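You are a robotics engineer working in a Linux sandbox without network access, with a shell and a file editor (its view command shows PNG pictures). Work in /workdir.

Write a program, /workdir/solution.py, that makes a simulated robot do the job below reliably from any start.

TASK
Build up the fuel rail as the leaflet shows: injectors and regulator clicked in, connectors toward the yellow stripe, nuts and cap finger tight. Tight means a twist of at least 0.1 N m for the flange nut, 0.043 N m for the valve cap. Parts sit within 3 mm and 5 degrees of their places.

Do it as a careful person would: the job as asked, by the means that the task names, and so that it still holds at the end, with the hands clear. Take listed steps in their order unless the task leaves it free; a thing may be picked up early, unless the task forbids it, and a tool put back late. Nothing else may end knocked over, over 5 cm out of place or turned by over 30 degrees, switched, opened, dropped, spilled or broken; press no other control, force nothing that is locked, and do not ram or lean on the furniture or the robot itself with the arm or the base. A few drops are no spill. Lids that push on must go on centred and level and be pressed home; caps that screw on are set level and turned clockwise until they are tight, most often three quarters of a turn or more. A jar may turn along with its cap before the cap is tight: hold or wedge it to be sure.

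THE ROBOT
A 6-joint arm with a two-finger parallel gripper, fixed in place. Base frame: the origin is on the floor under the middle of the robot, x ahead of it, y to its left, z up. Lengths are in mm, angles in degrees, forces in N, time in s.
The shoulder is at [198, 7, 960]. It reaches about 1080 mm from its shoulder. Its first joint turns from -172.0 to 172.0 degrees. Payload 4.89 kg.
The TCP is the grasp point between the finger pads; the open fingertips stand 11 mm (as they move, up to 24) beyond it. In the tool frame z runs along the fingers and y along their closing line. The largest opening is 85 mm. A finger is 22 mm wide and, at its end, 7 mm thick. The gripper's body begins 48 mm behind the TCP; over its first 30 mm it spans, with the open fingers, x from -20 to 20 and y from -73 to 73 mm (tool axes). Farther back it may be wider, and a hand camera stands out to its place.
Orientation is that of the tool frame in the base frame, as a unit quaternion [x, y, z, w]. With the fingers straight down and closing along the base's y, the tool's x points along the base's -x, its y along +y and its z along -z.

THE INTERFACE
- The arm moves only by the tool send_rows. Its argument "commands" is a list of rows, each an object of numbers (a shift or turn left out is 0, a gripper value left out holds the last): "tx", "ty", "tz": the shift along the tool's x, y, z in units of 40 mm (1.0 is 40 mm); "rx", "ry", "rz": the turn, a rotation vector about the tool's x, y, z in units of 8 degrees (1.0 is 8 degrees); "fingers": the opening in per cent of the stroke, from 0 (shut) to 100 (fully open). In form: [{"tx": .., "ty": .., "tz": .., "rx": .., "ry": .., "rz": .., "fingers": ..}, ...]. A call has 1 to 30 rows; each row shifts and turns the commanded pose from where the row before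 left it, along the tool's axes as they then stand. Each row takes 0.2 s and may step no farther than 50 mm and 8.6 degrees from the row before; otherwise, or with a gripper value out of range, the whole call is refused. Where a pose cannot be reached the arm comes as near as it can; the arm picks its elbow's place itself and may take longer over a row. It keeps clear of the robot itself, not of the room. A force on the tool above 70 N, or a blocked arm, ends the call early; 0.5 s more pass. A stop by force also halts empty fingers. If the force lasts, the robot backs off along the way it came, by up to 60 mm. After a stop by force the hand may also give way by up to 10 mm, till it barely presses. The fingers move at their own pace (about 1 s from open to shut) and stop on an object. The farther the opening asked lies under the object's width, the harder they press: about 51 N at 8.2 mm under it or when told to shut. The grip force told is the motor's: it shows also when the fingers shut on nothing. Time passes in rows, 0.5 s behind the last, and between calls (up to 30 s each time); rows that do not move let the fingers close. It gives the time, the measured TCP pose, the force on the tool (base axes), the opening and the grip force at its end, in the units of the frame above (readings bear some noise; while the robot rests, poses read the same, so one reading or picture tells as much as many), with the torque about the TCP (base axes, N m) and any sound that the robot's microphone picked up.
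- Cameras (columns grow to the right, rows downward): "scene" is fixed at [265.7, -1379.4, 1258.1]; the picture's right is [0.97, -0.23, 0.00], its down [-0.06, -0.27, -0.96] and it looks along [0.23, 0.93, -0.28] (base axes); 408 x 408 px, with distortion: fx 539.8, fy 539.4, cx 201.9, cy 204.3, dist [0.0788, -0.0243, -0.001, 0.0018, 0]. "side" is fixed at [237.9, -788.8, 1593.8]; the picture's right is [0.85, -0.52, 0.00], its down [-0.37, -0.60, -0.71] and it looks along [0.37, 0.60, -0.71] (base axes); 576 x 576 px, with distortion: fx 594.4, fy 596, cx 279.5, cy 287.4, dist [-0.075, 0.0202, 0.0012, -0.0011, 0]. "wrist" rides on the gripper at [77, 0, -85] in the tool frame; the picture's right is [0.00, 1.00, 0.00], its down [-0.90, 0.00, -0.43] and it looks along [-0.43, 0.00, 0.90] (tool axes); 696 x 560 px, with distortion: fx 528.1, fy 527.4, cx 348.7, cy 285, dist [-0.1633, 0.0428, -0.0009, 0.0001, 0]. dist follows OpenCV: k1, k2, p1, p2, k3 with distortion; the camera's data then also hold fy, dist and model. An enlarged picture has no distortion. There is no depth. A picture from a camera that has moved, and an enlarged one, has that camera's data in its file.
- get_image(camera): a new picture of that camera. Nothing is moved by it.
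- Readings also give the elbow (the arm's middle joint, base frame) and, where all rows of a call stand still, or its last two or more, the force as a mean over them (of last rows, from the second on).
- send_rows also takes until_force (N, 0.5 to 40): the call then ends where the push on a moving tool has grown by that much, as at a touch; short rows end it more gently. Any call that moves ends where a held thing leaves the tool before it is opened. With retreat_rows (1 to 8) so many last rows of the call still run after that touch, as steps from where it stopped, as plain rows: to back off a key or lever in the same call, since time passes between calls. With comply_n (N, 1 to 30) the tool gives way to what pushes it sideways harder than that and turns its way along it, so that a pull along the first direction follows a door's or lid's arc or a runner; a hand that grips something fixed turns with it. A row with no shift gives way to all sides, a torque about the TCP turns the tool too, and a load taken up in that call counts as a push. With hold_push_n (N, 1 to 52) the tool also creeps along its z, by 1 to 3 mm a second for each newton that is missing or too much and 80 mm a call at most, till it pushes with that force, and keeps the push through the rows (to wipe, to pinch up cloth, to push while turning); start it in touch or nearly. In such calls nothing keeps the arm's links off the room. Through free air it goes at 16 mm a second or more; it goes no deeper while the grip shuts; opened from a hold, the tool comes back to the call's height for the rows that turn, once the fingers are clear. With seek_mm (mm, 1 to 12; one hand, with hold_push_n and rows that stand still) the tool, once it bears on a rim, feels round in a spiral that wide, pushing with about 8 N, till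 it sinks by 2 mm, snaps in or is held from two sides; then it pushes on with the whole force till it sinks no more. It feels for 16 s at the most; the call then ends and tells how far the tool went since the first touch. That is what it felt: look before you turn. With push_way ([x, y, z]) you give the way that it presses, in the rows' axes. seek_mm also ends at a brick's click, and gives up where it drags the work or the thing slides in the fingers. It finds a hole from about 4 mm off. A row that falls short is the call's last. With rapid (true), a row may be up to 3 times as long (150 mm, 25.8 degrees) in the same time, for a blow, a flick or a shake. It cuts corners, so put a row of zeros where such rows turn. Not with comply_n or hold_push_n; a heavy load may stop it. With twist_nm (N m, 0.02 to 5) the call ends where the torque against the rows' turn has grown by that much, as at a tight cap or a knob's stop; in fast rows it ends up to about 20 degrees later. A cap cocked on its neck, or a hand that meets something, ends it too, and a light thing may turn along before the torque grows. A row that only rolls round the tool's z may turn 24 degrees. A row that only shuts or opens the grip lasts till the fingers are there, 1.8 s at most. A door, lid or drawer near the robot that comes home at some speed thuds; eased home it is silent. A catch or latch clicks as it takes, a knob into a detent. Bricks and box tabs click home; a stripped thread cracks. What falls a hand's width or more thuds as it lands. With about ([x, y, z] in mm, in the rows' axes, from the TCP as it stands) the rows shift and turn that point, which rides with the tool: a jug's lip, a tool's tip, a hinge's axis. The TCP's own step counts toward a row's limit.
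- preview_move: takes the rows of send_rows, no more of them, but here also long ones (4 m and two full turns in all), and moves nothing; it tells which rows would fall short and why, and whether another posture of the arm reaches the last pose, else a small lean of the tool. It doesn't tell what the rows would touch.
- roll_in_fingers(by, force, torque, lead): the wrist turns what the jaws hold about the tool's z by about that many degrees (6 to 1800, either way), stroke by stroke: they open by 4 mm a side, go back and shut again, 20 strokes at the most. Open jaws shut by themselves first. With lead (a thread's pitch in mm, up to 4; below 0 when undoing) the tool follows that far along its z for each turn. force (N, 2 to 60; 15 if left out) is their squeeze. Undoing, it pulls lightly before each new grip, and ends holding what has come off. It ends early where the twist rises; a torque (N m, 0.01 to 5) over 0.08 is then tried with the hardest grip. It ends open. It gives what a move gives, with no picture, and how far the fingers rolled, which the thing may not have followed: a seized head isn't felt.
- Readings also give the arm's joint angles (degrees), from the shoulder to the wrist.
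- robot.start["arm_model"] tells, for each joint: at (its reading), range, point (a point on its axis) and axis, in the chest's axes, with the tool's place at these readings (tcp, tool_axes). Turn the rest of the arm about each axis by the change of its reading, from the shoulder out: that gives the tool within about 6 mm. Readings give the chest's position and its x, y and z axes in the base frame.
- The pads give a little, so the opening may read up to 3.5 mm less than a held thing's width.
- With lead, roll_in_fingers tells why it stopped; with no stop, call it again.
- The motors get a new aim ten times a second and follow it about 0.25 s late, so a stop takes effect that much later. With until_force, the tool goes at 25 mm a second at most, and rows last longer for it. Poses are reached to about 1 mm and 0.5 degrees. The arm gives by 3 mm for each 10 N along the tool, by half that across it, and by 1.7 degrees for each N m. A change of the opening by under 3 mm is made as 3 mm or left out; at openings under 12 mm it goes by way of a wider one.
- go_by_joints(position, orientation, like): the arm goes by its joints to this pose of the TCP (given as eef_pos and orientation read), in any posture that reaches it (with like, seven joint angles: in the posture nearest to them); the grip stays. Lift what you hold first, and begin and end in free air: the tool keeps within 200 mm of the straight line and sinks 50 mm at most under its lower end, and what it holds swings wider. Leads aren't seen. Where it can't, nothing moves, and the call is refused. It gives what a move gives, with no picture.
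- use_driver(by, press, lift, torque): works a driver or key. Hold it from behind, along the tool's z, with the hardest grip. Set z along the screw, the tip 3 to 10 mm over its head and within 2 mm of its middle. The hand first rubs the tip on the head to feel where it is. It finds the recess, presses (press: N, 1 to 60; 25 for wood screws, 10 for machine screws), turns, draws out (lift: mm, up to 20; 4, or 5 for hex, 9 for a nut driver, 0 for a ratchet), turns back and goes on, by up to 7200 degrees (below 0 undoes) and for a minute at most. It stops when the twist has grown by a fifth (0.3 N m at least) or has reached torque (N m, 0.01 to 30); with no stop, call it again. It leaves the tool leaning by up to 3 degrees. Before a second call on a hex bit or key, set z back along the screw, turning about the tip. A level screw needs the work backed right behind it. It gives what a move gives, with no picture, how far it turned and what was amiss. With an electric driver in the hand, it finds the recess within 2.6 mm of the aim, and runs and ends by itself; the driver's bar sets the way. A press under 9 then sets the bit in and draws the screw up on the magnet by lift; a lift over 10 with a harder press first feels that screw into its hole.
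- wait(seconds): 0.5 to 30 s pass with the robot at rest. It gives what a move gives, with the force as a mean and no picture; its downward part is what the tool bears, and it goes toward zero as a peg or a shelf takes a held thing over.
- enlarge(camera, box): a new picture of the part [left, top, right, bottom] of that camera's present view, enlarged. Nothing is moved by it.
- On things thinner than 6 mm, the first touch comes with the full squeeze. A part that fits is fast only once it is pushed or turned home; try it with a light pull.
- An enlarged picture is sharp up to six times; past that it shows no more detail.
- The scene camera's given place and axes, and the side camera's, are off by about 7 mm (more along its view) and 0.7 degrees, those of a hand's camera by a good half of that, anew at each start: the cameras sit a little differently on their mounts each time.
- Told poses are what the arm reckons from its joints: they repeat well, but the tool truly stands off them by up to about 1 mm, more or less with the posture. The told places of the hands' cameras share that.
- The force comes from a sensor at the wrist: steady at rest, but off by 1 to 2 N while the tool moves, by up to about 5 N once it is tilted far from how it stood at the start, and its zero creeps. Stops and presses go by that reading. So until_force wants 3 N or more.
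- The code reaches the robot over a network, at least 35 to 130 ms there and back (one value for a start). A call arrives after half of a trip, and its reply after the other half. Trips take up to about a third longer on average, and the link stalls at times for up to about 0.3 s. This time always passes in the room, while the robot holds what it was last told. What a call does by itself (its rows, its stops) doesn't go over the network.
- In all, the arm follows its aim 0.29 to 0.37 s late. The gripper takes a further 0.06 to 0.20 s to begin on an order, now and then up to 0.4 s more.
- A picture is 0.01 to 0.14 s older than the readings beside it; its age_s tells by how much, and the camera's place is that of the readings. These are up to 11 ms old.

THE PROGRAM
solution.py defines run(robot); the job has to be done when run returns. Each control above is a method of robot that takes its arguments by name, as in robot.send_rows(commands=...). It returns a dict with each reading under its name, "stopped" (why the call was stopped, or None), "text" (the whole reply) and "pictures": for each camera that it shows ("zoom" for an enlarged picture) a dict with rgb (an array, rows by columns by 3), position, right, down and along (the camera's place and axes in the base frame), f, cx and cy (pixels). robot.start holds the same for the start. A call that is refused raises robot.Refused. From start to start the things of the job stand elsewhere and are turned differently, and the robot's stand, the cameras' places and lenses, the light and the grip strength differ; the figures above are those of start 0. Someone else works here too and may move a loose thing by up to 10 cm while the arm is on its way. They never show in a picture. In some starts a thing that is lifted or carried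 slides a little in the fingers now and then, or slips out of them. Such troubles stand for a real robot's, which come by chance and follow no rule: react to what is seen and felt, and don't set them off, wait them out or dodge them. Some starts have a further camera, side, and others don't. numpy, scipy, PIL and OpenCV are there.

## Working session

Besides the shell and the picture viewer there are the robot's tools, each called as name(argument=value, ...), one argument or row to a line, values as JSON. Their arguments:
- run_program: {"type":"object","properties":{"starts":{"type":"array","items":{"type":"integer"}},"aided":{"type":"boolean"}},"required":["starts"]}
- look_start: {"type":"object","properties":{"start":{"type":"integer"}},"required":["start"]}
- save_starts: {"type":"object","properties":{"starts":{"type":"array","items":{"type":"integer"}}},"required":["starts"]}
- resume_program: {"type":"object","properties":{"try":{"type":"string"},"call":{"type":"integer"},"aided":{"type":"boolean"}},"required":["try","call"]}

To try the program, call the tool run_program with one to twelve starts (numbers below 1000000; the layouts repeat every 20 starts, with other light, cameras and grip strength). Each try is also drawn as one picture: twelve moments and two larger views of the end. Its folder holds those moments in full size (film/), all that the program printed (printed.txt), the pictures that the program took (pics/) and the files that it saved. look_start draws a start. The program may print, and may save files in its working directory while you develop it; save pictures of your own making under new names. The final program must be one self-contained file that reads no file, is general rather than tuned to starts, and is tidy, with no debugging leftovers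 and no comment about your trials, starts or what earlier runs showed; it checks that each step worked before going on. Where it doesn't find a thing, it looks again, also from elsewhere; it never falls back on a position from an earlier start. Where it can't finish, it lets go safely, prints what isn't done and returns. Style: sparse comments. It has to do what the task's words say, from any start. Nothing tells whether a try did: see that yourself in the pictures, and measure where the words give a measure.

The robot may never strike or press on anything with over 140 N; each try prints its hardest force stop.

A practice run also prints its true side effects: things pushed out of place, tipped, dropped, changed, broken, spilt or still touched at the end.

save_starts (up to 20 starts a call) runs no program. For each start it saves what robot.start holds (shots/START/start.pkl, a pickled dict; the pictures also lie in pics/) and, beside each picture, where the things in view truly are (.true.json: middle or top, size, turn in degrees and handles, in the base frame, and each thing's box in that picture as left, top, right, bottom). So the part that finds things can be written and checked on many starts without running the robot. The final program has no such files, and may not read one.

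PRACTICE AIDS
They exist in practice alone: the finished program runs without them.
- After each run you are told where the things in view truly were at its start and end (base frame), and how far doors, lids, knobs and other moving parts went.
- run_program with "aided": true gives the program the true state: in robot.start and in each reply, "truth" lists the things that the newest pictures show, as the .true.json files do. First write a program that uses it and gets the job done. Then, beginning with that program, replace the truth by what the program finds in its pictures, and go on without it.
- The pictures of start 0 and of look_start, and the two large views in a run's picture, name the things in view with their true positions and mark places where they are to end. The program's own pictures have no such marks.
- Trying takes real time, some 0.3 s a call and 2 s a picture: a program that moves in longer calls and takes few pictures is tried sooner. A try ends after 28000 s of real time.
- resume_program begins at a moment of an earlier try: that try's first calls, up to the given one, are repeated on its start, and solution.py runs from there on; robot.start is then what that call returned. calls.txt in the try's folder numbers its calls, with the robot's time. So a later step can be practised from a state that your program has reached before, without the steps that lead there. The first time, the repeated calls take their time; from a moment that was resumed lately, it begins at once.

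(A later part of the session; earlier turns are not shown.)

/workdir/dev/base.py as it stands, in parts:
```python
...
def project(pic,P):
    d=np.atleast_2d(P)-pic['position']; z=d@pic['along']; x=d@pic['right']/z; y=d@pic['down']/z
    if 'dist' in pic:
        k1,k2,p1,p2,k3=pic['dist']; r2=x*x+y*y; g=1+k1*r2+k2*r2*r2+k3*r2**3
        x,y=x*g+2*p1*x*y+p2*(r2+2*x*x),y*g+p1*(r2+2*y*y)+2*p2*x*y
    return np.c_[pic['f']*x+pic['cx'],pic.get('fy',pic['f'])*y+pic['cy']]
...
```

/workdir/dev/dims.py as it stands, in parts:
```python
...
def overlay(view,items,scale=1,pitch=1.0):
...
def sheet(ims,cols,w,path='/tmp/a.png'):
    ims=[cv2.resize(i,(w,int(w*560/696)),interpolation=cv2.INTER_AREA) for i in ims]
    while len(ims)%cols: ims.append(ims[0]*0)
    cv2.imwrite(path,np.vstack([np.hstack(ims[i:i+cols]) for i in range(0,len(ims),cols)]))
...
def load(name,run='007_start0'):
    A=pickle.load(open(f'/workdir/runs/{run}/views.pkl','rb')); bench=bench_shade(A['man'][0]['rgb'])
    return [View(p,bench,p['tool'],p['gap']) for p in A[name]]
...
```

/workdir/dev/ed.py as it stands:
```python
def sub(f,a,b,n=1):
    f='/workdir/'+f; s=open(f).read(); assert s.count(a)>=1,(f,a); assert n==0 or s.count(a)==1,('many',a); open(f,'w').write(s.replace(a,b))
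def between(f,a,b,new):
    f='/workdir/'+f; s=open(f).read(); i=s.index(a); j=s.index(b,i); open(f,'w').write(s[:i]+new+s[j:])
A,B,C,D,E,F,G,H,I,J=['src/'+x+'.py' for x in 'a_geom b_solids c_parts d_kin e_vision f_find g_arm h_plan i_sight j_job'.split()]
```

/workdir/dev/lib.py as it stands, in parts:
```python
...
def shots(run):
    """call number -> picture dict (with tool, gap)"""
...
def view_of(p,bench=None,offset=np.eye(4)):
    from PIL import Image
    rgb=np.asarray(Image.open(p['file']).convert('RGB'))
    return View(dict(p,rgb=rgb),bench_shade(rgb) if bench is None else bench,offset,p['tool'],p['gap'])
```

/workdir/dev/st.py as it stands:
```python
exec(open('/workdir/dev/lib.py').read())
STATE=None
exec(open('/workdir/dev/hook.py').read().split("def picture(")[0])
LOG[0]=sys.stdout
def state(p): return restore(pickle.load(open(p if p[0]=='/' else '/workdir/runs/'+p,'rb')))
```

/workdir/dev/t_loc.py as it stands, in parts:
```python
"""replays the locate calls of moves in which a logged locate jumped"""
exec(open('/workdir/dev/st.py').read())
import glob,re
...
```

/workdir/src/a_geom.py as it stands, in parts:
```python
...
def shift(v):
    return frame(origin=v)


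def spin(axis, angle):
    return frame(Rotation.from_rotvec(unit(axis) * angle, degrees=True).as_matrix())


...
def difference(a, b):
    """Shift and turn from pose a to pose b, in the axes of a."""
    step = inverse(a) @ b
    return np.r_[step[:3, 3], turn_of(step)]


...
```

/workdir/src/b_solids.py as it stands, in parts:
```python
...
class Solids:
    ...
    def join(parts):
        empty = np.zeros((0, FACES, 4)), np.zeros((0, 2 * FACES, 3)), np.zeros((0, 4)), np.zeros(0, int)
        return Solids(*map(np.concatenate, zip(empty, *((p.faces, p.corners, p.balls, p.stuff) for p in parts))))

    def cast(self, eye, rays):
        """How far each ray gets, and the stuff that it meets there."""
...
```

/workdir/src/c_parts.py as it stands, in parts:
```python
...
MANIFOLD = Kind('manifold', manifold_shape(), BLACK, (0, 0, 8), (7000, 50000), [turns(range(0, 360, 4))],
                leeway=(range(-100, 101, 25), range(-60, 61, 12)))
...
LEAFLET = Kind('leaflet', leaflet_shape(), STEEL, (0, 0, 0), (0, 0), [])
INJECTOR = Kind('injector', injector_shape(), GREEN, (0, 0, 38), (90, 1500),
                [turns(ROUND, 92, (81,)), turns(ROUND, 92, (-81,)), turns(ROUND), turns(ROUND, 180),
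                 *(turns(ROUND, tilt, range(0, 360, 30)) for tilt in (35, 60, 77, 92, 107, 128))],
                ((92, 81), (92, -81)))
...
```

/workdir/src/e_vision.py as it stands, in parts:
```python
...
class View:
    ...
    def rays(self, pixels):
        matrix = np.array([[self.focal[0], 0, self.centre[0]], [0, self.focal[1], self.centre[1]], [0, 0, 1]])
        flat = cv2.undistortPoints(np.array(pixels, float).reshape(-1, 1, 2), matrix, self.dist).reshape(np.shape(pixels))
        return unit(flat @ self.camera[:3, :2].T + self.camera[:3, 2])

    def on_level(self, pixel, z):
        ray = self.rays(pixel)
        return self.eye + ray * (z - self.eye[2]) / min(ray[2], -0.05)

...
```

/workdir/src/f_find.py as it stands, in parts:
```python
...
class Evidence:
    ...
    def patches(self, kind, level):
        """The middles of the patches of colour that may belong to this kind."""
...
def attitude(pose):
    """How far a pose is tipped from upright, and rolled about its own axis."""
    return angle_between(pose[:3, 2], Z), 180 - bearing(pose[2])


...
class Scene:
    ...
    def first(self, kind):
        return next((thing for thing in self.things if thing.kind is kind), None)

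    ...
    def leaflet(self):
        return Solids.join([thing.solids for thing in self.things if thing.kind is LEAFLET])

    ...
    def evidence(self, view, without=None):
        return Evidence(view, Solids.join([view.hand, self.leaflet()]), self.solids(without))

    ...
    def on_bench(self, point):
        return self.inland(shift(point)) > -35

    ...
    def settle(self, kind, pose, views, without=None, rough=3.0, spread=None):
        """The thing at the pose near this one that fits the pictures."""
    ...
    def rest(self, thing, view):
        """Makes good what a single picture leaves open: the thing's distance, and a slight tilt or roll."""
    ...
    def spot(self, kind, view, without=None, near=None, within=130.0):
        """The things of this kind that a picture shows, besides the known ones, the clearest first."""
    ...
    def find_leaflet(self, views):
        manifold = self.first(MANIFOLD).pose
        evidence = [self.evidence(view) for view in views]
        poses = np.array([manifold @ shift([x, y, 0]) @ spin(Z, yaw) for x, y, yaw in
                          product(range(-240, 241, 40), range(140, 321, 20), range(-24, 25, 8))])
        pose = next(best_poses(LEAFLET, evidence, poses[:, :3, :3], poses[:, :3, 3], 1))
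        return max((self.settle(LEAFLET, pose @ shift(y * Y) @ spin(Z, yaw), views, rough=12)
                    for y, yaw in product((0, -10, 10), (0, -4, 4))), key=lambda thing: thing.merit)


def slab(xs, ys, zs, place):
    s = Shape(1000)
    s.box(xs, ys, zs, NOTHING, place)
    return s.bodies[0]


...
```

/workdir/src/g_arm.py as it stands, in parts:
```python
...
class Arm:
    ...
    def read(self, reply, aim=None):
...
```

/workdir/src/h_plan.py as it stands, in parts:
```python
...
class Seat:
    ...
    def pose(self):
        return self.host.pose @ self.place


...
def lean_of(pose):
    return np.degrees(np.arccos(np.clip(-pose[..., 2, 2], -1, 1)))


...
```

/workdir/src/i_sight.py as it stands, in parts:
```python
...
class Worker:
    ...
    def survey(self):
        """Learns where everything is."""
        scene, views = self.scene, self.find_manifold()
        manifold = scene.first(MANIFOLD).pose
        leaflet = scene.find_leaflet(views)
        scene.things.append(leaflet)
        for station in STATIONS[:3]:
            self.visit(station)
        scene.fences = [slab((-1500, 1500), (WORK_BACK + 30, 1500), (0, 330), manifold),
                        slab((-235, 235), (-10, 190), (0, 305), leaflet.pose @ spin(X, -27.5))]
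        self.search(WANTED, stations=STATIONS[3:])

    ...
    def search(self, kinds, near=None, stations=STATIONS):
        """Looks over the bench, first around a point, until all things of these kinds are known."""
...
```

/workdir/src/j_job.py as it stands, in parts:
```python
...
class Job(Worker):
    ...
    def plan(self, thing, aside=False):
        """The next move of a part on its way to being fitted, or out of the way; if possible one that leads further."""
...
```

run_program(
  starts=[41,42,46,50,51,52,53,55,56,57,58,59],
)

```text
start 41: the program ran to its end; ended at 797 s after 371 calls; force stops 0; side effects: none; picture: runs/029_start41/film.png
truly, at the start (base frame, mm): fuel rail middle [728.0, 297.0, 763.0], turned 95.0 degrees; green injector middle [505.0, 216.0, 749.0], turned -135.0 degrees; green injector middle [742.0, 63.0, 749.0], turned -79.0 degrees; green injector middle [554.0, 420.0, 749.0], turned 81.0 degrees; green injector middle [464.0, 23.0, 749.0], turned 119.0 degrees; flange nut middle [518.0, -69.0, 745.0], turned 114.0 degrees; flange nut middle [438.0, -104.0, 745.0], turned 69.0 degrees; pressure regulator middle [765.0, -246.0, 758.0], turned 79.0 degrees; valve cap middle [726.0, -385.0, 748.0], turned 62.0 degrees
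truly, at the end (base frame, mm): fuel rail middle [728.0, 297.0, 763.0], turned 95.0 degrees; green injector middle [603.0, 85.0, 812.0], turned -89.0 degrees; green injector middle [603.0, -55.0, 812.0], turned -90.0 degrees; green injector middle [823.0, -96.0, 756.0], turned 69.0 degrees; green injector middle [603.0, 15.0, 812.0], turned -90.0 degrees; flange nut middle [518.0, -69.0, 745.0], turned 114.0 degrees; flange nut middle [438.0, -104.0, 745.0], turned 69.0 degrees; pressure regulator middle [765.0, -246.0, 758.0], turned 79.0 degrees; valve cap middle [726.0, -385.0, 748.0], turned 62.0 degrees; leaflet middle [936.0, 111.0, 873.0], turned -100.0 degrees; silicone can middle [1020.0, 500.0, 847.0], turned -111.0 degrees
Setback: the injector is not in the fingers.
Setback: no loose injector is to be seen.
Setback: no loose injector is to be seen.
Setback: no loose injector is to be seen.
Setback: no loose injector is to be seen.
Setback: no loose injector is to be seen.
Setback: no loose injector is to be seen.
Setback: no loose injector is to be seen.
Setback: no loose injector is to be seen.
Stopped: no loose injector is to be seen.
Not fitted: 1 x injector, 1 x rail, 2 x flange nut, 1 x regulator, 1 x valve cap
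robot time 796.9 calls 371

start 42: the program ran to its end; ended at 1269 s after 394 calls; force stops 0; side effects: none; picture: runs/029_start42/film.png
truly, at the start (base frame, mm): fuel rail middle [395.0, 161.0, 763.0], turned 106.0 degrees; green injector middle [654.0, 153.0, 749.0], turned 169.0 degrees; green injector middle [644.0, -26.0, 753.0], turned 8.0 degrees; green injector middle [695.0, 251.0, 749.0], turned 29.0 degrees; green injector middle [567.0, 117.0, 749.0], turned -156.0 degrees; flange nut middle [475.0, -349.0, 745.0], turned -14.0 degrees; flange nut middle [778.0, -371.0, 745.0], turned 159.0 degrees; pressure regulator middle [688.0, -283.0, 758.0], turned -7.0 degrees; valve cap middle [706.0, -531.0, 748.0], turned 4.0 degrees
truly, at the end (base frame, mm): fuel rail middle [572.0, -110.0, 859.0], turned -90.0 degrees; green injector middle [553.0, -155.0, 812.0], turned -90.0 degrees; green injector middle [553.0, -85.0, 812.0], turned -88.0 degrees; green injector middle [553.0, -225.0, 812.0], turned -90.0 degrees; green injector middle [553.0, -15.0, 812.0], turned -90.0 degrees; flange nut middle [588.0, -190.0, 875.0], turned -15.0 degrees; flange nut middle [588.0, -50.0, 875.0], turned 166.0 degrees; pressure regulator middle [559.0, -245.0, 897.0], turned -120.0 degrees; valve cap middle [559.0, 5.0, 882.0], turned 30.0 degrees; leaflet middle [894.0, -118.0, 873.0], turned -78.0 degrees
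Setback: the injector is not in the fingers.
The fuel rail is built up.
robot time 1268.8 calls 394

start 46: the program ran to its end; ended at 1180 s after 370 calls; force stops 0; side effects: none; picture: runs/029_start46/film.png
truly, at the start (base frame, mm): fuel rail middle [594.0, 272.0, 763.0], turned -1.0 degrees; green injector middle [692.0, 194.0, 749.0], turned -42.0 degrees; green injector middle [527.0, -94.0, 749.0], turned 153.0 degrees; green injector middle [625.0, 9.0, 756.0], turned 108.0 degrees; green injector middle [544.0, 22.0, 753.0], turned 137.0 degrees; flange nut middle [475.0, -177.0, 745.0], turned -69.0 degrees; flange nut middle [597.0, -520.0, 745.0], turned -46.0 degrees; pressure regulator middle [686.0, -325.0, 761.0], turned 9.0 degrees; valve cap middle [468.0, -491.0, 748.0], turned -179.0 degrees
truly, at the end (base frame, mm): fuel rail middle [622.0, -160.0, 859.0], turned -90.0 degrees; green injector middle [603.0, -275.0, 812.0], turned -90.0 degrees; green injector middle [603.0, -205.0, 812.0], turned -91.0 degrees; green injector middle [603.0, -65.0, 812.0], turned -91.0 degrees; green injector middle [603.0, -135.0, 812.0], turned -91.0 degrees; flange nut middle [638.0, -240.0, 875.0], turned -76.0 degrees; flange nut middle [638.0, -100.0, 875.0], turned -15.0 degrees; pressure regulator middle [609.0, -295.0, 897.0], turned -104.0 degrees; valve cap middle [609.0, -45.0, 882.0], turned -138.0 degrees
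The fuel rail is built up.
robot time 1179.8 calls 370

start 50: the program ran to its end; ended at 1147 s after 365 calls; force stops 0; side effects: none; picture: runs/029_start50/film.png
truly, at the start (base frame, mm): fuel rail middle [413.0, 87.0, 763.0], turned 87.0 degrees; green injector middle [654.0, 250.0, 749.0], turned -177.0 degrees; green injector middle [523.0, 405.0, 749.0], turned -29.0 degrees; green injector middle [679.0, 49.0, 749.0], turned 150.0 degrees; green injector middle [490.0, -8.0, 755.0], turned -156.0 degrees; flange nut middle [700.0, -209.0, 745.0], turned -173.0 degrees; flange nut middle [554.0, -287.0, 745.0], turned 119.0 degrees; pressure regulator middle [420.0, -189.0, 758.0], turned 125.0 degrees; valve cap middle [448.0, -265.0, 748.0], turned -142.0 degrees
truly, at the end (base frame, mm): fuel rail middle [572.0, -60.0, 859.0], turned -90.0 degrees; green injector middle [553.0, 35.0, 812.0], turned -92.0 degrees; green injector middle [553.0, -105.0, 812.0], turned -89.0 degrees; green injector middle [553.0, -35.0, 812.0], turned -91.0 degrees; green injector middle [553.0, -175.0, 812.0], turned -92.0 degrees; flange nut middle [588.0, -140.0, 875.0], turned 164.0 degrees; flange nut middle [588.0, 0.0, 875.0], turned 135.0 degrees; pressure regulator middle [559.0, -195.0, 897.0], turned 150.0 degrees; valve cap middle [559.0, 55.0, 882.0], turned -110.0 degrees; leaflet middle [846.0, -54.0, 873.0], turned -87.0 degrees
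The fuel rail is built up.
robot time 1146.7 calls 365

start 51: the program ran to its end; ended at 1087 s after 347 calls; force stops 0; side effects: none; picture: runs/029_start51/film.png
truly, at the start (base frame, mm): fuel rail middle [718.0, 144.0, 763.0], turned -89.0 degrees; green injector middle [538.0, -6.0, 752.0], turned 169.0 degrees; green injector middle [666.0, 369.0, 749.0], turned 169.0 degrees; green injector middle [630.0, 99.0, 749.0], turned -89.0 degrees; green injector middle [476.0, 238.0, 749.0], turned 85.0 degrees; flange nut middle [487.0, -203.0, 745.0], turned 153.0 degrees; flange nut middle [721.0, -234.0, 745.0], turned -130.0 degrees; pressure regulator middle [633.0, -440.0, 759.0], turned 162.0 degrees; valve cap middle [711.0, -448.0, 748.0], turned -49.0 degrees; leaflet middle [877.0, -159.0, 873.0], turned -91.0 degrees
truly, at the end (base frame, mm): fuel rail middle [622.0, -110.0, 859.0], turned -90.0 degrees; green injector middle [603.0, -85.0, 812.0], turned -90.0 degrees; green injector middle [603.0, -225.0, 812.0], turned -89.0 degrees; green injector middle [603.0, -15.0, 812.0], turned -89.0 degrees; green injector middle [603.0, -155.0, 812.0], turned -88.0 degrees; flange nut middle [638.0, -190.0, 875.0], turned 135.0 degrees; flange nut middle [638.0, -50.0, 875.0], turned -138.0 degrees; pressure regulator middle [609.0, -245.0, 897.0], turned 166.0 degrees; valve cap middle [609.0, 5.0, 882.0], turned -5.0 degrees; leaflet middle [877.0, -159.0, 873.0], turned -91.0 degrees
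The fuel rail is built up.
robot time 1087.3 calls 347

start 52: the program ran to its end; ended at 1294 s after 430 calls; force stops 0; side effects: none; picture: runs/029_start52/film.png
truly, at the start (base frame, mm): fuel rail middle [757.0, 81.0, 763.0], turned -1.0 degrees; green injector middle [978.0, 161.0, 749.0], turned -127.0 degrees; green injector middle [727.0, 278.0, 749.0], turned 66.0 degrees; green injector middle [937.0, 254.0, 749.0], turned 31.0 degrees; green injector middle [882.0, 1.0, 749.0], turned 83.0 degrees; flange nut middle [855.0, -151.0, 745.0], turned -154.0 degrees; flange nut middle [731.0, -409.0, 745.0], turned 36.0 degrees; pressure regulator middle [756.0, -472.0, 758.0], turned -30.0 degrees; valve cap middle [699.0, -567.0, 748.0], turned -89.0 degrees
truly, at the end (base frame, mm): fuel rail middle [772.0, -160.0, 859.0], turned -90.0 degrees; green injector middle [753.0, -65.0, 812.0], turned -91.0 degrees; green injector middle [753.0, -205.0, 812.0], turned -87.0 degrees; green injector middle [753.0, -275.0, 812.0], turned -91.0 degrees; green injector middle [753.0, -135.0, 812.0], turned -90.0 degrees; flange nut middle [788.0, -240.0, 875.0], turned -167.0 degrees; flange nut middle [788.0, -100.0, 875.0], turned 45.0 degrees; pressure regulator middle [759.0, -295.0, 897.0], turned -105.0 degrees; valve cap middle [759.0, -45.0, 882.0], turned -56.0 degrees; leaflet middle [1066.0, -174.0, 873.0], turned -99.0 degrees
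Setback: the injector is not in the fingers.
Setback: the injector is not in the fingers.
The fuel rail is built up.
robot time 1294.1 calls 430

start 53: the program ran to its end; ended at 1208 s after 383 calls; force stops 0; side effects: none; picture: runs/029_start53/film.png
truly, at the start (base frame, mm): fuel rail middle [643.0, 28.0, 763.0], turned 1.0 degrees; green injector middle [609.0, -82.0, 757.0], turned -12.0 degrees; green injector middle [508.0, -60.0, 749.0], turned 178.0 degrees; green injector middle [770.0, -80.0, 749.0], turned -142.0 degrees; green injector middle [876.0, 107.0, 749.0], turned -165.0 degrees; flange nut middle [804.0, -483.0, 745.0], turned -101.0 degrees; flange nut middle [605.0, -526.0, 745.0], turned -161.0 degrees; pressure regulator middle [768.0, -282.0, 758.0], turned -107.0 degrees; valve cap middle [846.0, -519.0, 748.0], turned 88.0 degrees
truly, at the end (base frame, mm): fuel rail middle [672.0, -210.0, 859.0], turned -90.0 degrees; green injector middle [653.0, -325.0, 812.0], turned -90.0 degrees; green injector middle [653.0, -255.0, 812.0], turned -91.0 degrees; green injector middle [653.0, -185.0, 812.0], turned -91.0 degrees; green injector middle [653.0, -115.0, 812.0], turned -92.0 degrees; flange nut middle [688.0, -290.0, 875.0], turned -108.0 degrees; flange nut middle [688.0, -150.0, 875.0], turned -134.0 degrees; pressure regulator middle [659.0, -345.0, 897.0], turned -120.0 degrees; valve cap middle [659.0, -95.0, 882.0], turned -119.0 degrees; leaflet middle [987.0, -210.0, 873.0], turned -100.0 degrees
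The fuel rail is built up.
robot time 1207.5 calls 383

start 55: the program ran to its end; ended at 1187 s after 388 calls; force stops 0; side effects: none; picture: runs/029_start55/film.png
truly, at the start (base frame, mm): fuel rail middle [695.0, 136.0, 763.0], turned 152.0 degrees; green injector middle [693.0, 322.0, 749.0], turned -41.0 degrees; green injector middle [659.0, 265.0, 749.0], turned -99.0 degrees; green injector middle [475.0, 350.0, 749.0], turned -131.0 degrees; green injector middle [592.0, 519.0, 749.0], turned 136.0 degrees; flange nut middle [718.0, -89.0, 745.0], turned -130.0 degrees; flange nut middle [533.0, -444.0, 745.0], turned 69.0 degrees; pressure regulator middle [483.0, -383.0, 759.0], turned -39.0 degrees; valve cap middle [614.0, -414.0, 748.0], turned -19.0 degrees
truly, at the end (base frame, mm): fuel rail middle [622.0, -10.0, 859.0], turned -90.0 degrees; green injector middle [603.0, -55.0, 812.0], turned -90.0 degrees; green injector middle [603.0, 85.0, 812.0], turned -90.0 degrees; green injector middle [603.0, 15.0, 812.0], turned -91.0 degrees; green injector middle [603.0, -125.0, 812.0], turned -90.0 degrees; flange nut middle [638.0, -90.0, 875.0], turned -135.0 degrees; flange nut middle [638.0, 50.0, 875.0], turned 108.0 degrees; pressure regulator middle [609.0, -145.0, 897.0], turned 16.0 degrees; valve cap middle [609.0, 105.0, 882.0], turned 41.0 degrees; leaflet middle [978.0, 51.0, 873.0], turned -88.0 degrees
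The fuel rail is built up.
robot time 1187.4 calls 388

start 56: the program ran to its end; ended at 1084 s after 341 calls; force stops 0; side effects: none; picture: runs/029_start56/film.png
truly, at the start (base frame, mm): fuel rail middle [773.0, 377.0, 763.0], turned 10.0 degrees; green injector middle [602.0, 577.0, 749.0], turned 40.0 degrees; green injector middle [824.0, 239.0, 749.0], turned -146.0 degrees; green injector middle [646.0, 278.0, 757.0], turned 134.0 degrees; green injector middle [683.0, 196.0, 781.0], turned 75.0 degrees; flange nut middle [695.0, -227.0, 745.0], turned -34.0 degrees; flange nut middle [582.0, 75.0, 745.0], turned 150.0 degrees; pressure regulator middle [632.0, -55.0, 758.0], turned -12.0 degrees; valve cap middle [876.0, -212.0, 748.0], turned 60.0 degrees
truly, at the end (base frame, mm): fuel rail middle [722.0, 140.0, 859.0], turned -90.0 degrees; green injector middle [703.0, 235.0, 812.0], turned -89.0 degrees; green injector middle [703.0, 25.0, 812.0], turned -91.0 degrees; green injector middle [703.0, 165.0, 812.0], turned -90.0 degrees; green injector middle [703.0, 95.0, 812.0], turned -89.0 degrees; flange nut middle [738.0, 200.0, 875.0], turned -12.0 degrees; flange nut middle [738.0, 60.0, 875.0], turned 119.0 degrees; pressure regulator middle [709.0, 5.0, 897.0], turned -107.0 degrees; valve cap middle [709.0, 255.0, 882.0], turned 89.0 degrees
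The fuel rail is built up.
robot time 1084.1 calls 341

start 57: the program ran to its end; ended at 1282 s after 428 calls; force stops 0; side effects: none; picture: runs/029_start57/film.png
truly, at the start (base frame, mm): fuel rail middle [897.0, 33.0, 763.0], turned -178.0 degrees; green injector middle [834.0, -87.0, 752.0], turned -2.0 degrees; green injector middle [686.0, -148.0, 754.0], turned 154.0 degrees; green injector middle [880.0, 113.0, 749.0], turned -22.0 degrees; green injector middle [917.0, -181.0, 749.0], turned 43.0 degrees; flange nut middle [933.0, -354.0, 745.0], turned 12.0 degrees; flange nut middle [675.0, -601.0, 745.0], turned -152.0 degrees; pressure regulator middle [660.0, -302.0, 758.0], turned 41.0 degrees; valve cap middle [870.0, -489.0, 748.0], turned 88.0 degrees
truly, at the end (base frame, mm): fuel rail middle [772.0, -210.0, 859.0], turned -90.0 degrees; green injector middle [753.0, -255.0, 812.0], turned -90.0 degrees; green injector middle [753.0, -185.0, 812.0], turned -88.0 degrees; green injector middle [753.0, -115.0, 812.0], turned -89.0 degrees; green injector middle [753.0, -325.0, 812.0], turned -90.0 degrees; flange nut middle [788.0, -150.0, 875.0], turned 77.0 degrees; flange nut middle [788.0, -290.0, 875.0], turned -137.0 degrees; pressure regulator middle [759.0, -345.0, 897.0], turned -166.0 degrees; valve cap middle [759.0, -95.0, 882.0], turned -172.0 degrees; leaflet middle [1087.0, -238.0, 873.0], turned -83.0 degrees
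Setback: the injector is not where the fingers sought it.
Setback: the rail is not where it was.
The fuel rail is built up.
robot time 1282.4 calls 428

start 58: the program ran to its end; ended at 1087 s after 346 calls; force stops 0; side effects: none; picture: runs/029_start58/film.png
truly, at the start (base frame, mm): fuel rail middle [660.0, 118.0, 763.0], turned 0.0 degrees; green injector middle [867.0, 139.0, 749.0], turned 143.0 degrees; green injector middle [517.0, 209.0, 749.0], turned 54.0 degrees; green injector middle [696.0, 313.0, 749.0], turned -124.0 degrees; green injector middle [672.0, 47.0, 757.0], turned -138.0 degrees; flange nut middle [543.0, -230.0, 745.0], turned 82.0 degrees; flange nut middle [650.0, -463.0, 745.0], turned 16.0 degrees; pressure regulator middle [668.0, -552.0, 758.0], turned 167.0 degrees; valve cap middle [521.0, -281.0, 748.0], turned -107.0 degrees
truly, at the end (base frame, mm): fuel rail middle [672.0, -110.0, 859.0], turned -90.0 degrees; green injector middle [653.0, -155.0, 812.0], turned -90.0 degrees; green injector middle [653.0, -86.0, 812.0], turned -87.0 degrees; green injector middle [653.0, -225.0, 812.0], turned -89.0 degrees; green injector middle [653.0, -15.0, 812.0], turned -91.0 degrees; flange nut middle [688.0, -190.0, 875.0], turned 74.0 degrees; flange nut middle [688.0, -50.0, 875.0], turned 46.0 degrees; pressure regulator middle [659.0, -245.0, 897.0], turned -150.0 degrees; valve cap middle [659.0, 5.0, 882.0], turned -79.0 degrees
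The fuel rail is built up.
robot time 1087.0 calls 346

start 59: the program ran to its end; ended at 1246 s after 405 calls; force stops 0; side effects: none; picture: runs/029_start59/film.png
truly, at the start (base frame, mm): fuel rail middle [840.0, -6.0, 763.0], turned 95.0 degrees; green injector middle [750.0, 216.0, 749.0], turned 25.0 degrees; green injector middle [725.0, 376.0, 750.0], turned 130.0 degrees; green injector middle [707.0, 110.0, 753.0], turned 92.0 degrees; green injector middle [634.0, -18.0, 752.0], turned 165.0 degrees; flange nut middle [613.0, -424.0, 745.0], turned -91.0 degrees; flange nut middle [851.0, -258.0, 745.0], turned -23.0 degrees; pressure regulator middle [771.0, -265.0, 758.0], turned 105.0 degrees; valve cap middle [599.0, -173.0, 748.0], turned -136.0 degrees
truly, at the end (base frame, mm): fuel rail middle [722.0, -60.0, 859.0], turned -90.0 degrees; green injector middle [703.0, 35.0, 812.0], turned -89.0 degrees; green injector middle [703.0, -105.0, 812.0], turned -88.0 degrees; green injector middle [703.0, -175.0, 812.0], turned -89.0 degrees; green injector middle [703.0, -35.0, 812.0], turned -90.0 degrees; flange nut middle [738.0, 0.0, 875.0], turned -76.0 degrees; flange nut middle [738.0, -140.0, 875.0], turned -47.0 degrees; pressure regulator middle [709.0, -195.0, 897.0], turned -162.0 degrees; valve cap middle [709.0, 55.0, 882.0], turned -108.0 degrees; leaflet middle [1043.0, -85.0, 873.0], turned -82.0 degrees
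Setback: the injector is not in the fingers.
Setback: the injector is not in the fingers.
The fuel rail is built up.
robot time 1246.1 calls 405
```

```bash
cd /workdir && grep -n "" runs/029_start41/log.txt | sed -n '/#! Trouble the injector is not in/,$p' | cut -c1-160 | head -50; grep -n "" runs/029_start41/log.txt | grep -B12 "#! Trouble the injector is not in" | cut -c1-170; grep "leaflet" runs/029_start41/log.txt
```

```text
243:#! Trouble the injector is not in the fingers
244:## checkpoint 187
245:188 426.8 rows commands=12 -> [716.2, -67.1, 1050.6] F [0.2, -0.3, 1.7] gap 0.0 35.8  | 
246:  scan 189 new [] gone [] 0.2s
247:190 430.0 rows commands=10 -> [736.3, 265.0, 1044.4] F [-0.6, -0.3, 2.0] gap 0.0 35.7  | 
248:  scan 191 new [('rail', np.float64(0.5))] gone [] 6.0s
249:192 439.6 rows commands=14 -> [827.2, -22.2, 1129.3] F [-0.2, 0.3, 0.1] gap 0.0 35.2  | 
250:  scan 193 new [] gone [] 0.2s
251:194 443.5 rows commands=14 -> [786.4, -202.9, 1030.6] F [0.1, -0.3, 2.3] gap 0.0 35.5  | 
252:  scan 195 new [] gone [] 0.3s
253:196 446.4 rows commands=9 -> [787.0, 96.6, 1030.9] F [0.1, -0.4, 2.2] gap 0.0 35.0  | 
254:  scan 197 new [] gone [] 0.2s
255:198 450.5 rows commands=15 -> [548.2, -169.6, 1030.3] F [-0.2, -0.1, 1.5] gap 0.0 35.4  | 
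256:  scan 199 new [] gone [] 0.3s
257:200 453.6 rows commands=9 -> [548.3, 130.7, 1029.7] F [-0.6, -0.7, 1.5] gap 0.0 35.4  | 
258:  scan 201 new [] gone [] 0.2s
259:202 457.5 rows commands=14 -> [641.6, -213.9, 1129.5] F [-0.4, 0.7, -0.2] gap 0.0 35.8  | 
260:  scan 203 new [] gone [] 0.2s
261:204 463.8 rows commands=26 -> [639.2, 172.5, 1129.0] F [-0.5, 0.5, 0.5] gap 0.0 35.3  | 
262:  scan 205 new [] gone [] 0.2s
263:206 468.6 rows commands=18 -> [783.9, -438.5, 1030.0] F [-0.6, 0.9, -1.8] gap 0.0 35.4  | 
264:  scan 207 new [] gone [] 0.2s
265:208 474.6 rows commands=24 -> [752.5, 427.9, 1030.4] F [-0.1, 0.2, -1.1] gap 0.0 35.1  | 
266:  scan 209 new [] gone [] 0.2s
267:210 481.1 rows commands=27 -> [513.5, -438.5, 1030.6] F [-0.5, 1.4, -1.7] gap 0.0 35.3  | 
268:  scan 211 new [] gone [] 0.2s
269:212 487.3 rows commands=25 -> [482.6, 427.9, 1030.8] F [-0.3, 0.5, -0.9] gap 0.0 35.5  | 
270:  scan 213 new [] gone [] 0.3s
271:#! Trouble no loose injector is to be seen
272:## checkpoint 213
273:214 493.7 rows commands=26 -> [482.2, -292.0, 1127.6] F [-0.3, 0.9, -0.9] gap 0.0 35.6  | 
274:  scan 215 new [] gone [] 0.2s
275:216 497.8 rows commands=15 -> [481.4, 252.6, 1127.4] F [0.0, 0.1, 1.0] gap 0.0 35.4  | 
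276:  scan 217 new [] gone [] 0.3s
277:218 501.5 rows commands=13 -> [508.4, 311.9, 1007.5] F [-0.3, 0.2, 0.3] gap 0.0 35.4  | 
278:  scan 219 new [] gone [] 0.2s
279:220 505.6 rows commands=15 -> [413.0, 202.6, 1005.8] F [-0.2, 1.0, -0.7] gap 0.0 35.3  | 
280:  scan 223 new [] gone [] 3.1s
281:224 512.3 rows commands=13 -> [510.9, -53.5, 1008.0] F [-0.9, 0.8, -0.1] gap 0.0 35.9  | 
282:  scan 225 new [] gone [] 0.2s
283:226 515.2 rows commands=9 -> [510.9, -353.1, 1008.1] F [-0.4, 0.7, -0.5] gap 0.0 35.3  | 
284:  scan 227 new [] gone [] 0.2s
285:228 517.4 rows commands=6 -> [708.2, -374.1, 1006.7] F [-0.7, 0.9, -0.9] gap 0.0 35.2  | 
286:  scan 229 new [] gone [] 0.2s
287:230 521.0 rows commands=13 -> [662.2, -169.5, 1008.1] F [-0.3, 0.1, 0.2] gap 0.0 35.4  | 
288:  scan 231 new [] gone [] 0.2s
289:232 523.5 rows commands=7 -> [682.6, 58.1, 1006.0] F [0.2, 0.4, 1.3] gap 0.0 35.4  | 
290:  scan 233 new [] gone [] 0.2s
291:234 526.4 rows commands=9 -> [683.4, 358.4, 1006.1] F [0.1, 0.1, 1.6] gap 0.0 35.6  | 
292:  scan 235 new [] gone [] 0.2s
231:  plan injector w 34.1 at [ 4.17 19.1  45.24] leans 32 60 open 48.1 48.1 injector block [-25.   30.    8.8] 0.2s
232:  plan injector w 34.1 at [ 4.17 19.1  45.24] leans 32 60 open 48.1 48.1 injector block [-25.   30.    8.8] 0.2s
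233:179 403.2 rows commands=[48.1] -> [614.6, -415.5, 839.3] F [-0.4, 0.4, -1.1] gap 48.0 0.0  | 
234:180 405.1 rows commands=6 -> [568.8, -465.7, 828.0] F [0.3, 0.4, -0.4] gap 48.0 0.0  | 
235:  locate 181 injector q 0.83 moved [-0.03  0.08  0.  ] [-0.11  0.67 -0.03] foot 739.8 tilt 92.0 4.3s
236:  plan injector w 34.1 at [ 4.17 19.1  45.24] leans 32 60 open 48.1 48.1 injector block [-25.   30.    8.8] 0.1s
237:182 411.0 rows commands=3 -> [577.8, -461.0, 810.5] F [-0.2, 0.4, 0.3] gap 48.0 0.0  | 
238:183 413.9 rows commands=4 until_force=8 -> [600.3, -447.2, 768.6] F [0.1, 0.1, 0.2] gap 48.0 0.0  | 
239:184 415.4 rows commands=[0.0] -> [600.2, -447.3, 768.7] F [0.1, 0.2, 0.7] gap 34.0 44.1  | 
240:185 417.0 rows commands=4 -> [601.2, -447.9, 808.4] F [-0.2, 0.3, -0.5] gap 34.0 43.6  | 
241:186 422.0 rows commands=30 -> [710.1, -35.3, 930.6] F [0.3, 0.0, 1.8] gap 0.0 33.0 STOP | heard: thud, thud stopped in row 21: the held thing left the tool; the comma
242:187 423.6 wait seconds=1.0 -> [710.0, -35.0, 930.4] F [0.5, -0.5, 1.8] gap 0.0 35.6  | 
243:#! Trouble the injector is not in the fingers
   leaflet [909.9  88.8 871.2] m [-110.   298.5  131.5] tilt 0.0 q 0.38 
```

```bash
cd /workdir && cat > /tmp/t41.py <<'E'
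exec(open('/workdir/dev/st.py').read())
run='029_start41'; S=shots(run); j=state(run+'/state_187.pkl'); sc=j.scene
ims=[]
p=np.array([823,-96,756.])
for n in (189,193,195,231):
    v=view_of(S[n],j.bench,j.offset); u=v.project(p)
    ev=sc.evidence(v); pats=list(ev.patches(INJECTOR,sc.level+15))
    print(n,u,pats,[ (sc.on_bench(v.on_level(q,755)), sc.leaflet().cast(v.eye,v.rays(q)[None])[0][0]) for q in pats])
    im=overlay(v,[(LEAFLET.shape,sc.first(LEAFLET).pose)],pitch=8); cv2.circle(im,tuple(u.astype(int).tolist()),45,(0,0,255),1); ims.append(im)
sheet(ims,2,696)
E
OMP_NUM_THREADS=1 python3 /tmp/t41.py
```

```text
189 [492.91 364.88] [] []
193 [435.37 107.4 ] [] []
195 [405.06 184.14] [] []
231 [443.66 343.27] [] []
```

View /tmp/a.png

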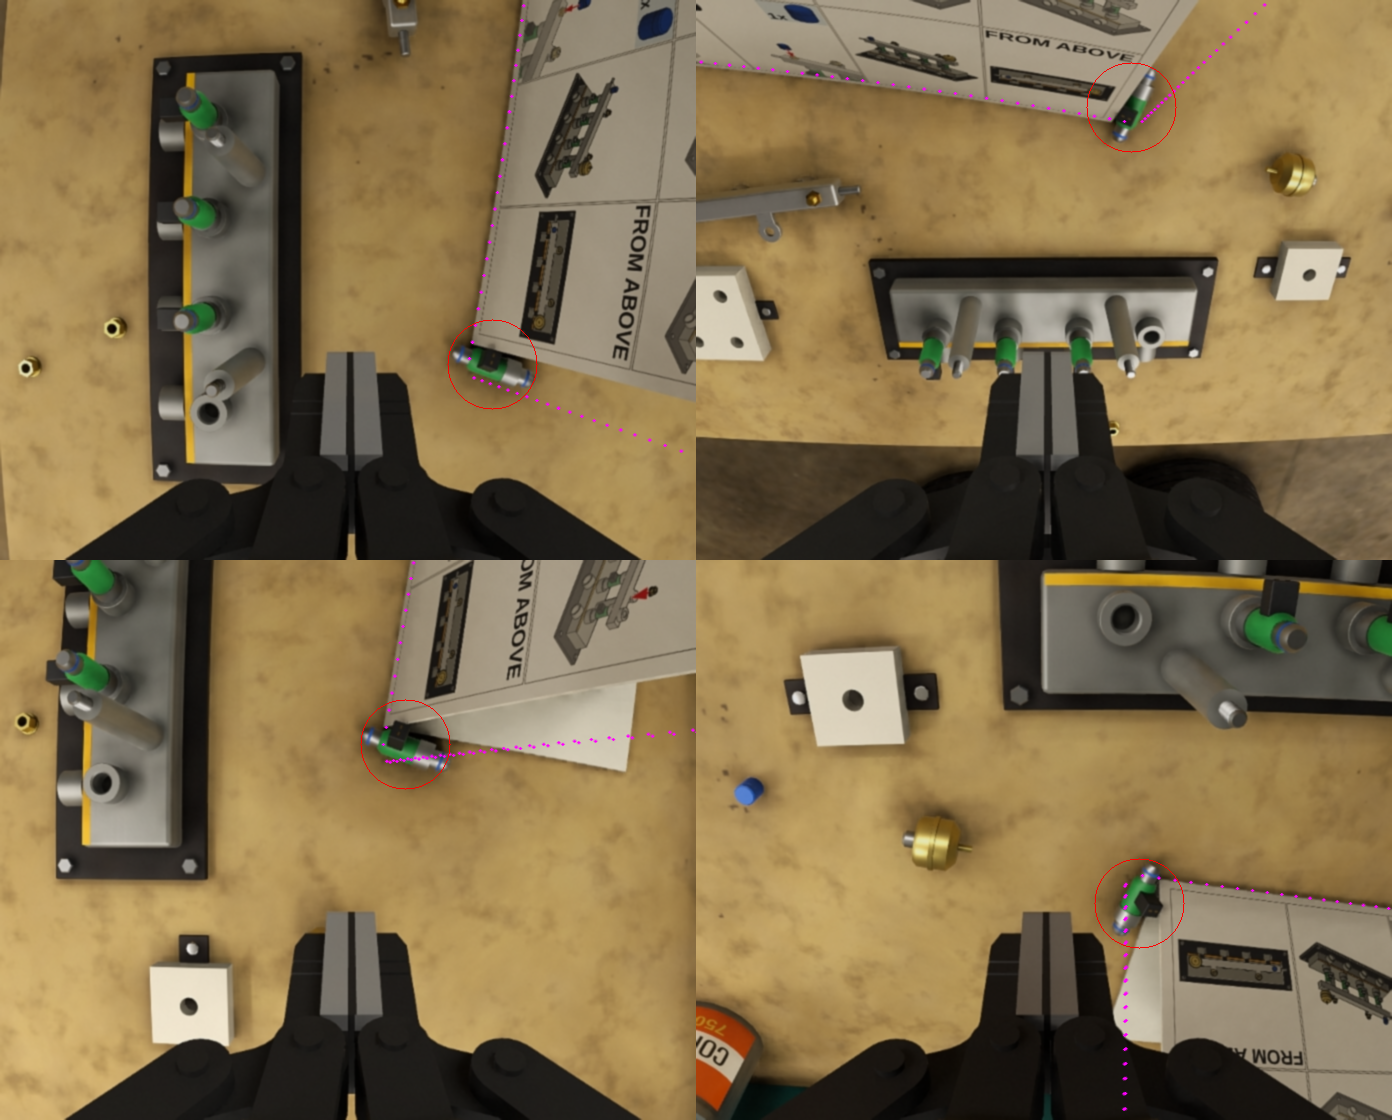

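```bash
cd /workdir && cat > dev/t_leaf.py <<'E'
"""leaflet fit against the truth of its layout"""
exec(open('/workdir/dev/st.py').read())
import glob,time
from multiprocessing import Pool
def truth(s):
    for f in glob.glob(f'/workdir/shots/{s}/**/*.true.json',recursive=True):
        d=json.load(open(f)); d=d if isinstance(d,list) else d.get('things',d)
        for t in d:
            if 'leaflet' in json.dumps(t): return t
if __name__=='__main__':
    for s in range(20): print(s,truth(s))
E
OMP_NUM_THREADS=1 python3 dev/t_leaf.py | cut -c1-220; ls -d runs/0{24,25,28,29}_* | wc -l; df -h /workdir | tail -1
```

```text
0 None
1 None
2 None
3 None
4 None
5 {'name': 'leaflet', 'centre': [864.0, -230.0, 873.0], 'size': [420.0, 193.0, 265.0], 'yaw': -84.0, 'tilt': 0, 'foot_top_z': [740.0, 1005.0], 'box': [105, 341, 596, 580]}
6 None
7 None
8 None
9 None
10 {'name': 'leaflet', 'centre': [846.0, -55.0, 873.0], 'size': [420.0, 193.0, 265.0], 'yaw': -87.0, 'tilt': 0, 'foot_top_z': [740.0, 1005.0], 'box': [303, 313, 717, 589]}
11 None
12 None
13 None
14 None
15 None
16 None
17 None
18 None
19 None
46
/dev/vda        252G  4.2G   77G   6% /
```

```bash
cd /workdir && cat > dev/t_leaf.py <<'E'
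"""leaflet fit against the truth of its layout"""
exec(open('/workdir/dev/st.py').read())
import glob,time,re
from multiprocessing import Pool
TRUE={1:(936,111,-100),2:(894,-118,-78),10:(846,-54.5,-87),11:(877,-159,-91),12:(1066,-174,-99),13:(987,-210,-100),15:(978,51,-88),17:(1087,-238,-83),19:(1043,-85,-82),5:(864,-230,-84)}
def first_state(run): return state(run+'/'+min((os.path.basename(f) for f in glob.glob(f'/workdir/runs/{run}/state_*.pkl')),key=lambda f:int(f[6:-4])))
def err(run,pose):
    t=TRUE.get(int(run.split('start')[1])%20)
    if not t: return 'no truth'
    d=difference(shift([t[0],t[1],740])@spin(Z,t[2])@shift(-96.5*Y),pose); return '%5.1f %5.1f %4.1f'%(d[0],d[1],d[5])
RUNS=sorted(os.path.basename(r) for p in ('024','028','029') for r in glob.glob(f'/workdir/runs/{p}_*'))
if __name__=='__main__' and len(sys.argv)>1:
    for run in RUNS:
        L=first_state(run).scene.first(LEAFLET); print(run,err(run,L.pose),'q %.2f'%L.quality)
E
OMP_NUM_THREADS=1 python3 dev/t_leaf.py x | grep -v "no truth"
```

```text
024_start21  15.3   3.3  0.3 q 0.41
024_start30  -0.4   2.3  0.4 q 0.57
024_start31   7.1   1.4 -0.3 q 0.80
024_start32  27.6   3.2  0.0 q 0.43
024_start33  17.6   4.9  0.4 q 0.46
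024_start35  -2.0   3.1 -0.5 q 0.89
024_start37   0.3   2.5  0.0 q 0.76
028_start39  -0.3   5.1  0.6 q 0.76
028_start41  21.7   5.7  0.7 q 0.38
028_start42  -1.8   2.1  0.1 q 0.72
028_start45  -1.0   1.7  0.7 q 0.58
029_start41  26.7   4.6  0.3 q 0.38
029_start42  -1.1   2.3 -0.1 q 0.68
029_start50  -1.1   3.6  0.4 q 0.55
029_start51   8.1   3.2 -0.3 q 0.50
029_start52  26.4   4.1 -0.1 q 0.50
029_start53  11.6   4.6  0.5 q 0.45
029_start55  -3.0   1.3 -0.3 q 0.63
029_start57  -1.5   2.1  0.1 q 0.82
029_start59  -0.7   1.8  0.2 q 0.71
```

```bash
cd /workdir && cat > /tmp/tl.py <<'E'
exec(open('/workdir/dev/t_leaf.py').read())
def one(run):
    j=first_state(run); sc=j.scene; L=sc.first(LEAFLET); S=shots(run)
    wide=[n for n in S if not S[n]['zoom']]
    sc.things=[sc.first(MANIFOLD)]
    log=open(f'/workdir/runs/{run}/log.txt').read()
    n1=int(re.search(r'scan (\d+)',log).group(1))
    cal=[n for n in wide if n<=n1][:-1][-3:]
    V=[view_of(S[n],j.bench,j.offset) for n in cal]; out=[run,err(run,L.pose)]
    t0=time.time()
    b=max((sc.settle(LEAFLET,L.pose@shift(x*X),V,rough=12) for x in range(-45,46,15)),key=lambda t:t.merit)
    out.append(err(run,b.pose)+' q %.2f %.1fs'%(b.quality,time.time()-t0))
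    return ' | '.join(out)
with Pool(2) as P: print('\n'.join(P.map(one,[r for r in RUNS if int(r.split('start')[1])%20 in TRUE])))
E
OMP_NUM_THREADS=1 python3 /tmp/tl.py
```

```text
024_start21 |  15.3   3.3  0.3 |   0.9   3.2  0.4 q 0.55 0.5s
024_start30 |  -0.4   2.3  0.4 |  -0.4   2.3  0.4 q 0.57 0.5s
024_start31 |   7.1   1.4 -0.3 |  -1.3   1.5 -0.3 q 0.87 0.5s
024_start32 |  27.6   3.2  0.0 |  -0.7   3.2  0.0 q 0.59 0.5s
024_start33 |  17.6   4.9  0.4 |   2.7   3.9  0.1 q 0.53 0.5s
024_start35 |  -2.0   3.1 -0.5 |  -2.0   3.1 -0.5 q 0.89 0.5s
024_start37 |   0.3   2.5  0.0 |   0.3   2.5  0.0 q 0.76 0.5s
028_start39 |  -0.3   5.1  0.6 |  -0.3   5.1  0.6 q 0.75 0.5s
028_start41 |  21.7   5.7  0.7 |   1.5   4.5  0.3 q 0.54 0.5s
028_start42 |  -1.8   2.1  0.1 |  -1.8   2.1  0.1 q 0.72 0.5s
028_start45 |  -1.0   1.7  0.7 |  -1.4   2.5 -0.1 q 0.56 0.5s
029_start41 |  26.7   4.6  0.3 |   1.4   4.3  0.3 q 0.54 0.5s
029_start42 |  -1.1   2.3 -0.1 |  -1.1   2.3 -0.1 q 0.68 0.5s
029_start50 |  -1.1   3.6  0.4 |  -1.2   3.6  0.4 q 0.54 0.5s
029_start51 |   8.1   3.2 -0.3 |  -0.7   3.2 -0.3 q 0.59 0.5s
029_start52 |  26.4   4.1 -0.1 |  -0.4   4.0 -0.1 q 0.58 0.5s
029_start53 |  11.6   4.6  0.5 |   2.5   4.4  0.5 q 0.56 0.5s
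029_start55 |  -3.0   1.3 -0.3 |  -3.0   1.3 -0.3 q 0.63 0.5s
029_start57 |  -1.5   2.1  0.1 |  -1.5   2.1  0.1 q 0.82 0.5s
029_start59 |  -0.7   1.8  0.2 |  -0.7   1.8  0.2 q 0.71 0.5s
```

```bash
cd /workdir && cat > /tmp/e1.py <<'E'
exec(open('/workdir/dev/ed.py').read())
sub(F,'''        return max((self.settle(LEAFLET, pose @ shift(y * Y) @ spin(Z, yaw), views, rough=12)
                    for y, yaw in product((0, -10, 10), (0, -4, 4))), key=lambda thing: thing.merit)
''','''        for moves in ([shift(y * Y) @ spin(Z, yaw) for y, yaw in product((0, -10, 10), (0, -4, 4))],
                      [shift(x * X) for x in range(-45, 46, 15)]):
            leaflet = max((self.settle(LEAFLET, pose @ move, views, rough=12) for move in moves), key=lambda thing: thing.merit)
            pose = leaflet.pose
        return leaflet
''')
sub(I,'slab((-235, 235), (-10, 190), (0, 305),','slab((-215, 215), (-7, 190), (0, 305),')
E
python3 /tmp/e1.py; cat > /tmp/t41.py <<'E'
exec(open('/workdir/dev/st.py').read())
def show(t): print(t and (t.grasp.width,t.grasp.tool[:3,3],lean_of(t.thing.pose@t.grasp.tool),t.opening,t.release,t.seat.host.kind.name))
run='029_start41'; S=shots(run); j=state(run+'/state_187.pkl'); sc=j.scene
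things=sc.things; old=sc.first(LEAFLET); sc.things=[sc.first(MANIFOLD)]
L=sc.find_leaflet([view_of(S[n],j.bench,j.offset) for n in [n for n in S if n<9][-3:]]); print(L.middle,L.quality)
sc.things=things; old.pose=L.pose; sc.fences[1]=slab((-215, 215), (-7, 190), (0, 305), L.pose @ spin(X, -27.5))
for n in (189,193,195,231):
    v=view_of(S[n],j.bench,j.offset); f=sc.spot(INJECTOR,v); print(n,[(t.middle,round(t.quality,2),attitude(t.pose)) for t in f])
    if f: 
        sc.things.append(sc.rest(f[0],v)); show(j.plan(f[0])); sc.things.pop()
E
OMP_NUM_THREADS=1 python3 /tmp/t41.py
```

```text
[914.07 113.86 871.33] 0.5366256924053747
189 [(array([824.45, -94.53, 755.51]), np.float64(0.59), (92.9014405572876, 207.40357515905706))]
(68, array([  8.88, -14.53,  34.  ]), np.float64(17.82655680902423), np.int64(82), np.int64(82), 'manifold')
193 [(array([824.81, -94.2 , 755.39]), np.float64(0.55), (91.62735031850644, 214.46860383139003))]
(68, array([  4.81, -16.34,  34.  ]), np.float64(25.57973416986516), np.int64(82), np.int64(82), 'manifold')
195 [(array([823.74, -95.45, 755.26]), np.float64(0.68), (94.53527709080488, 200.23193995440258))]
(68, array([ 12.34, -11.74,  34.  ]), np.float64(10.760296837952296), np.int64(82), np.int64(82), 'manifold')
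231 [(array([824.57, -95.02, 755.45]), np.float64(0.49), (94.16377052057146, 207.096250992639))]
(68, array([  8.88, -14.53,  34.  ]), np.float64(18.366083695774883), np.int64(82), np.int64(82), 'manifold')
```

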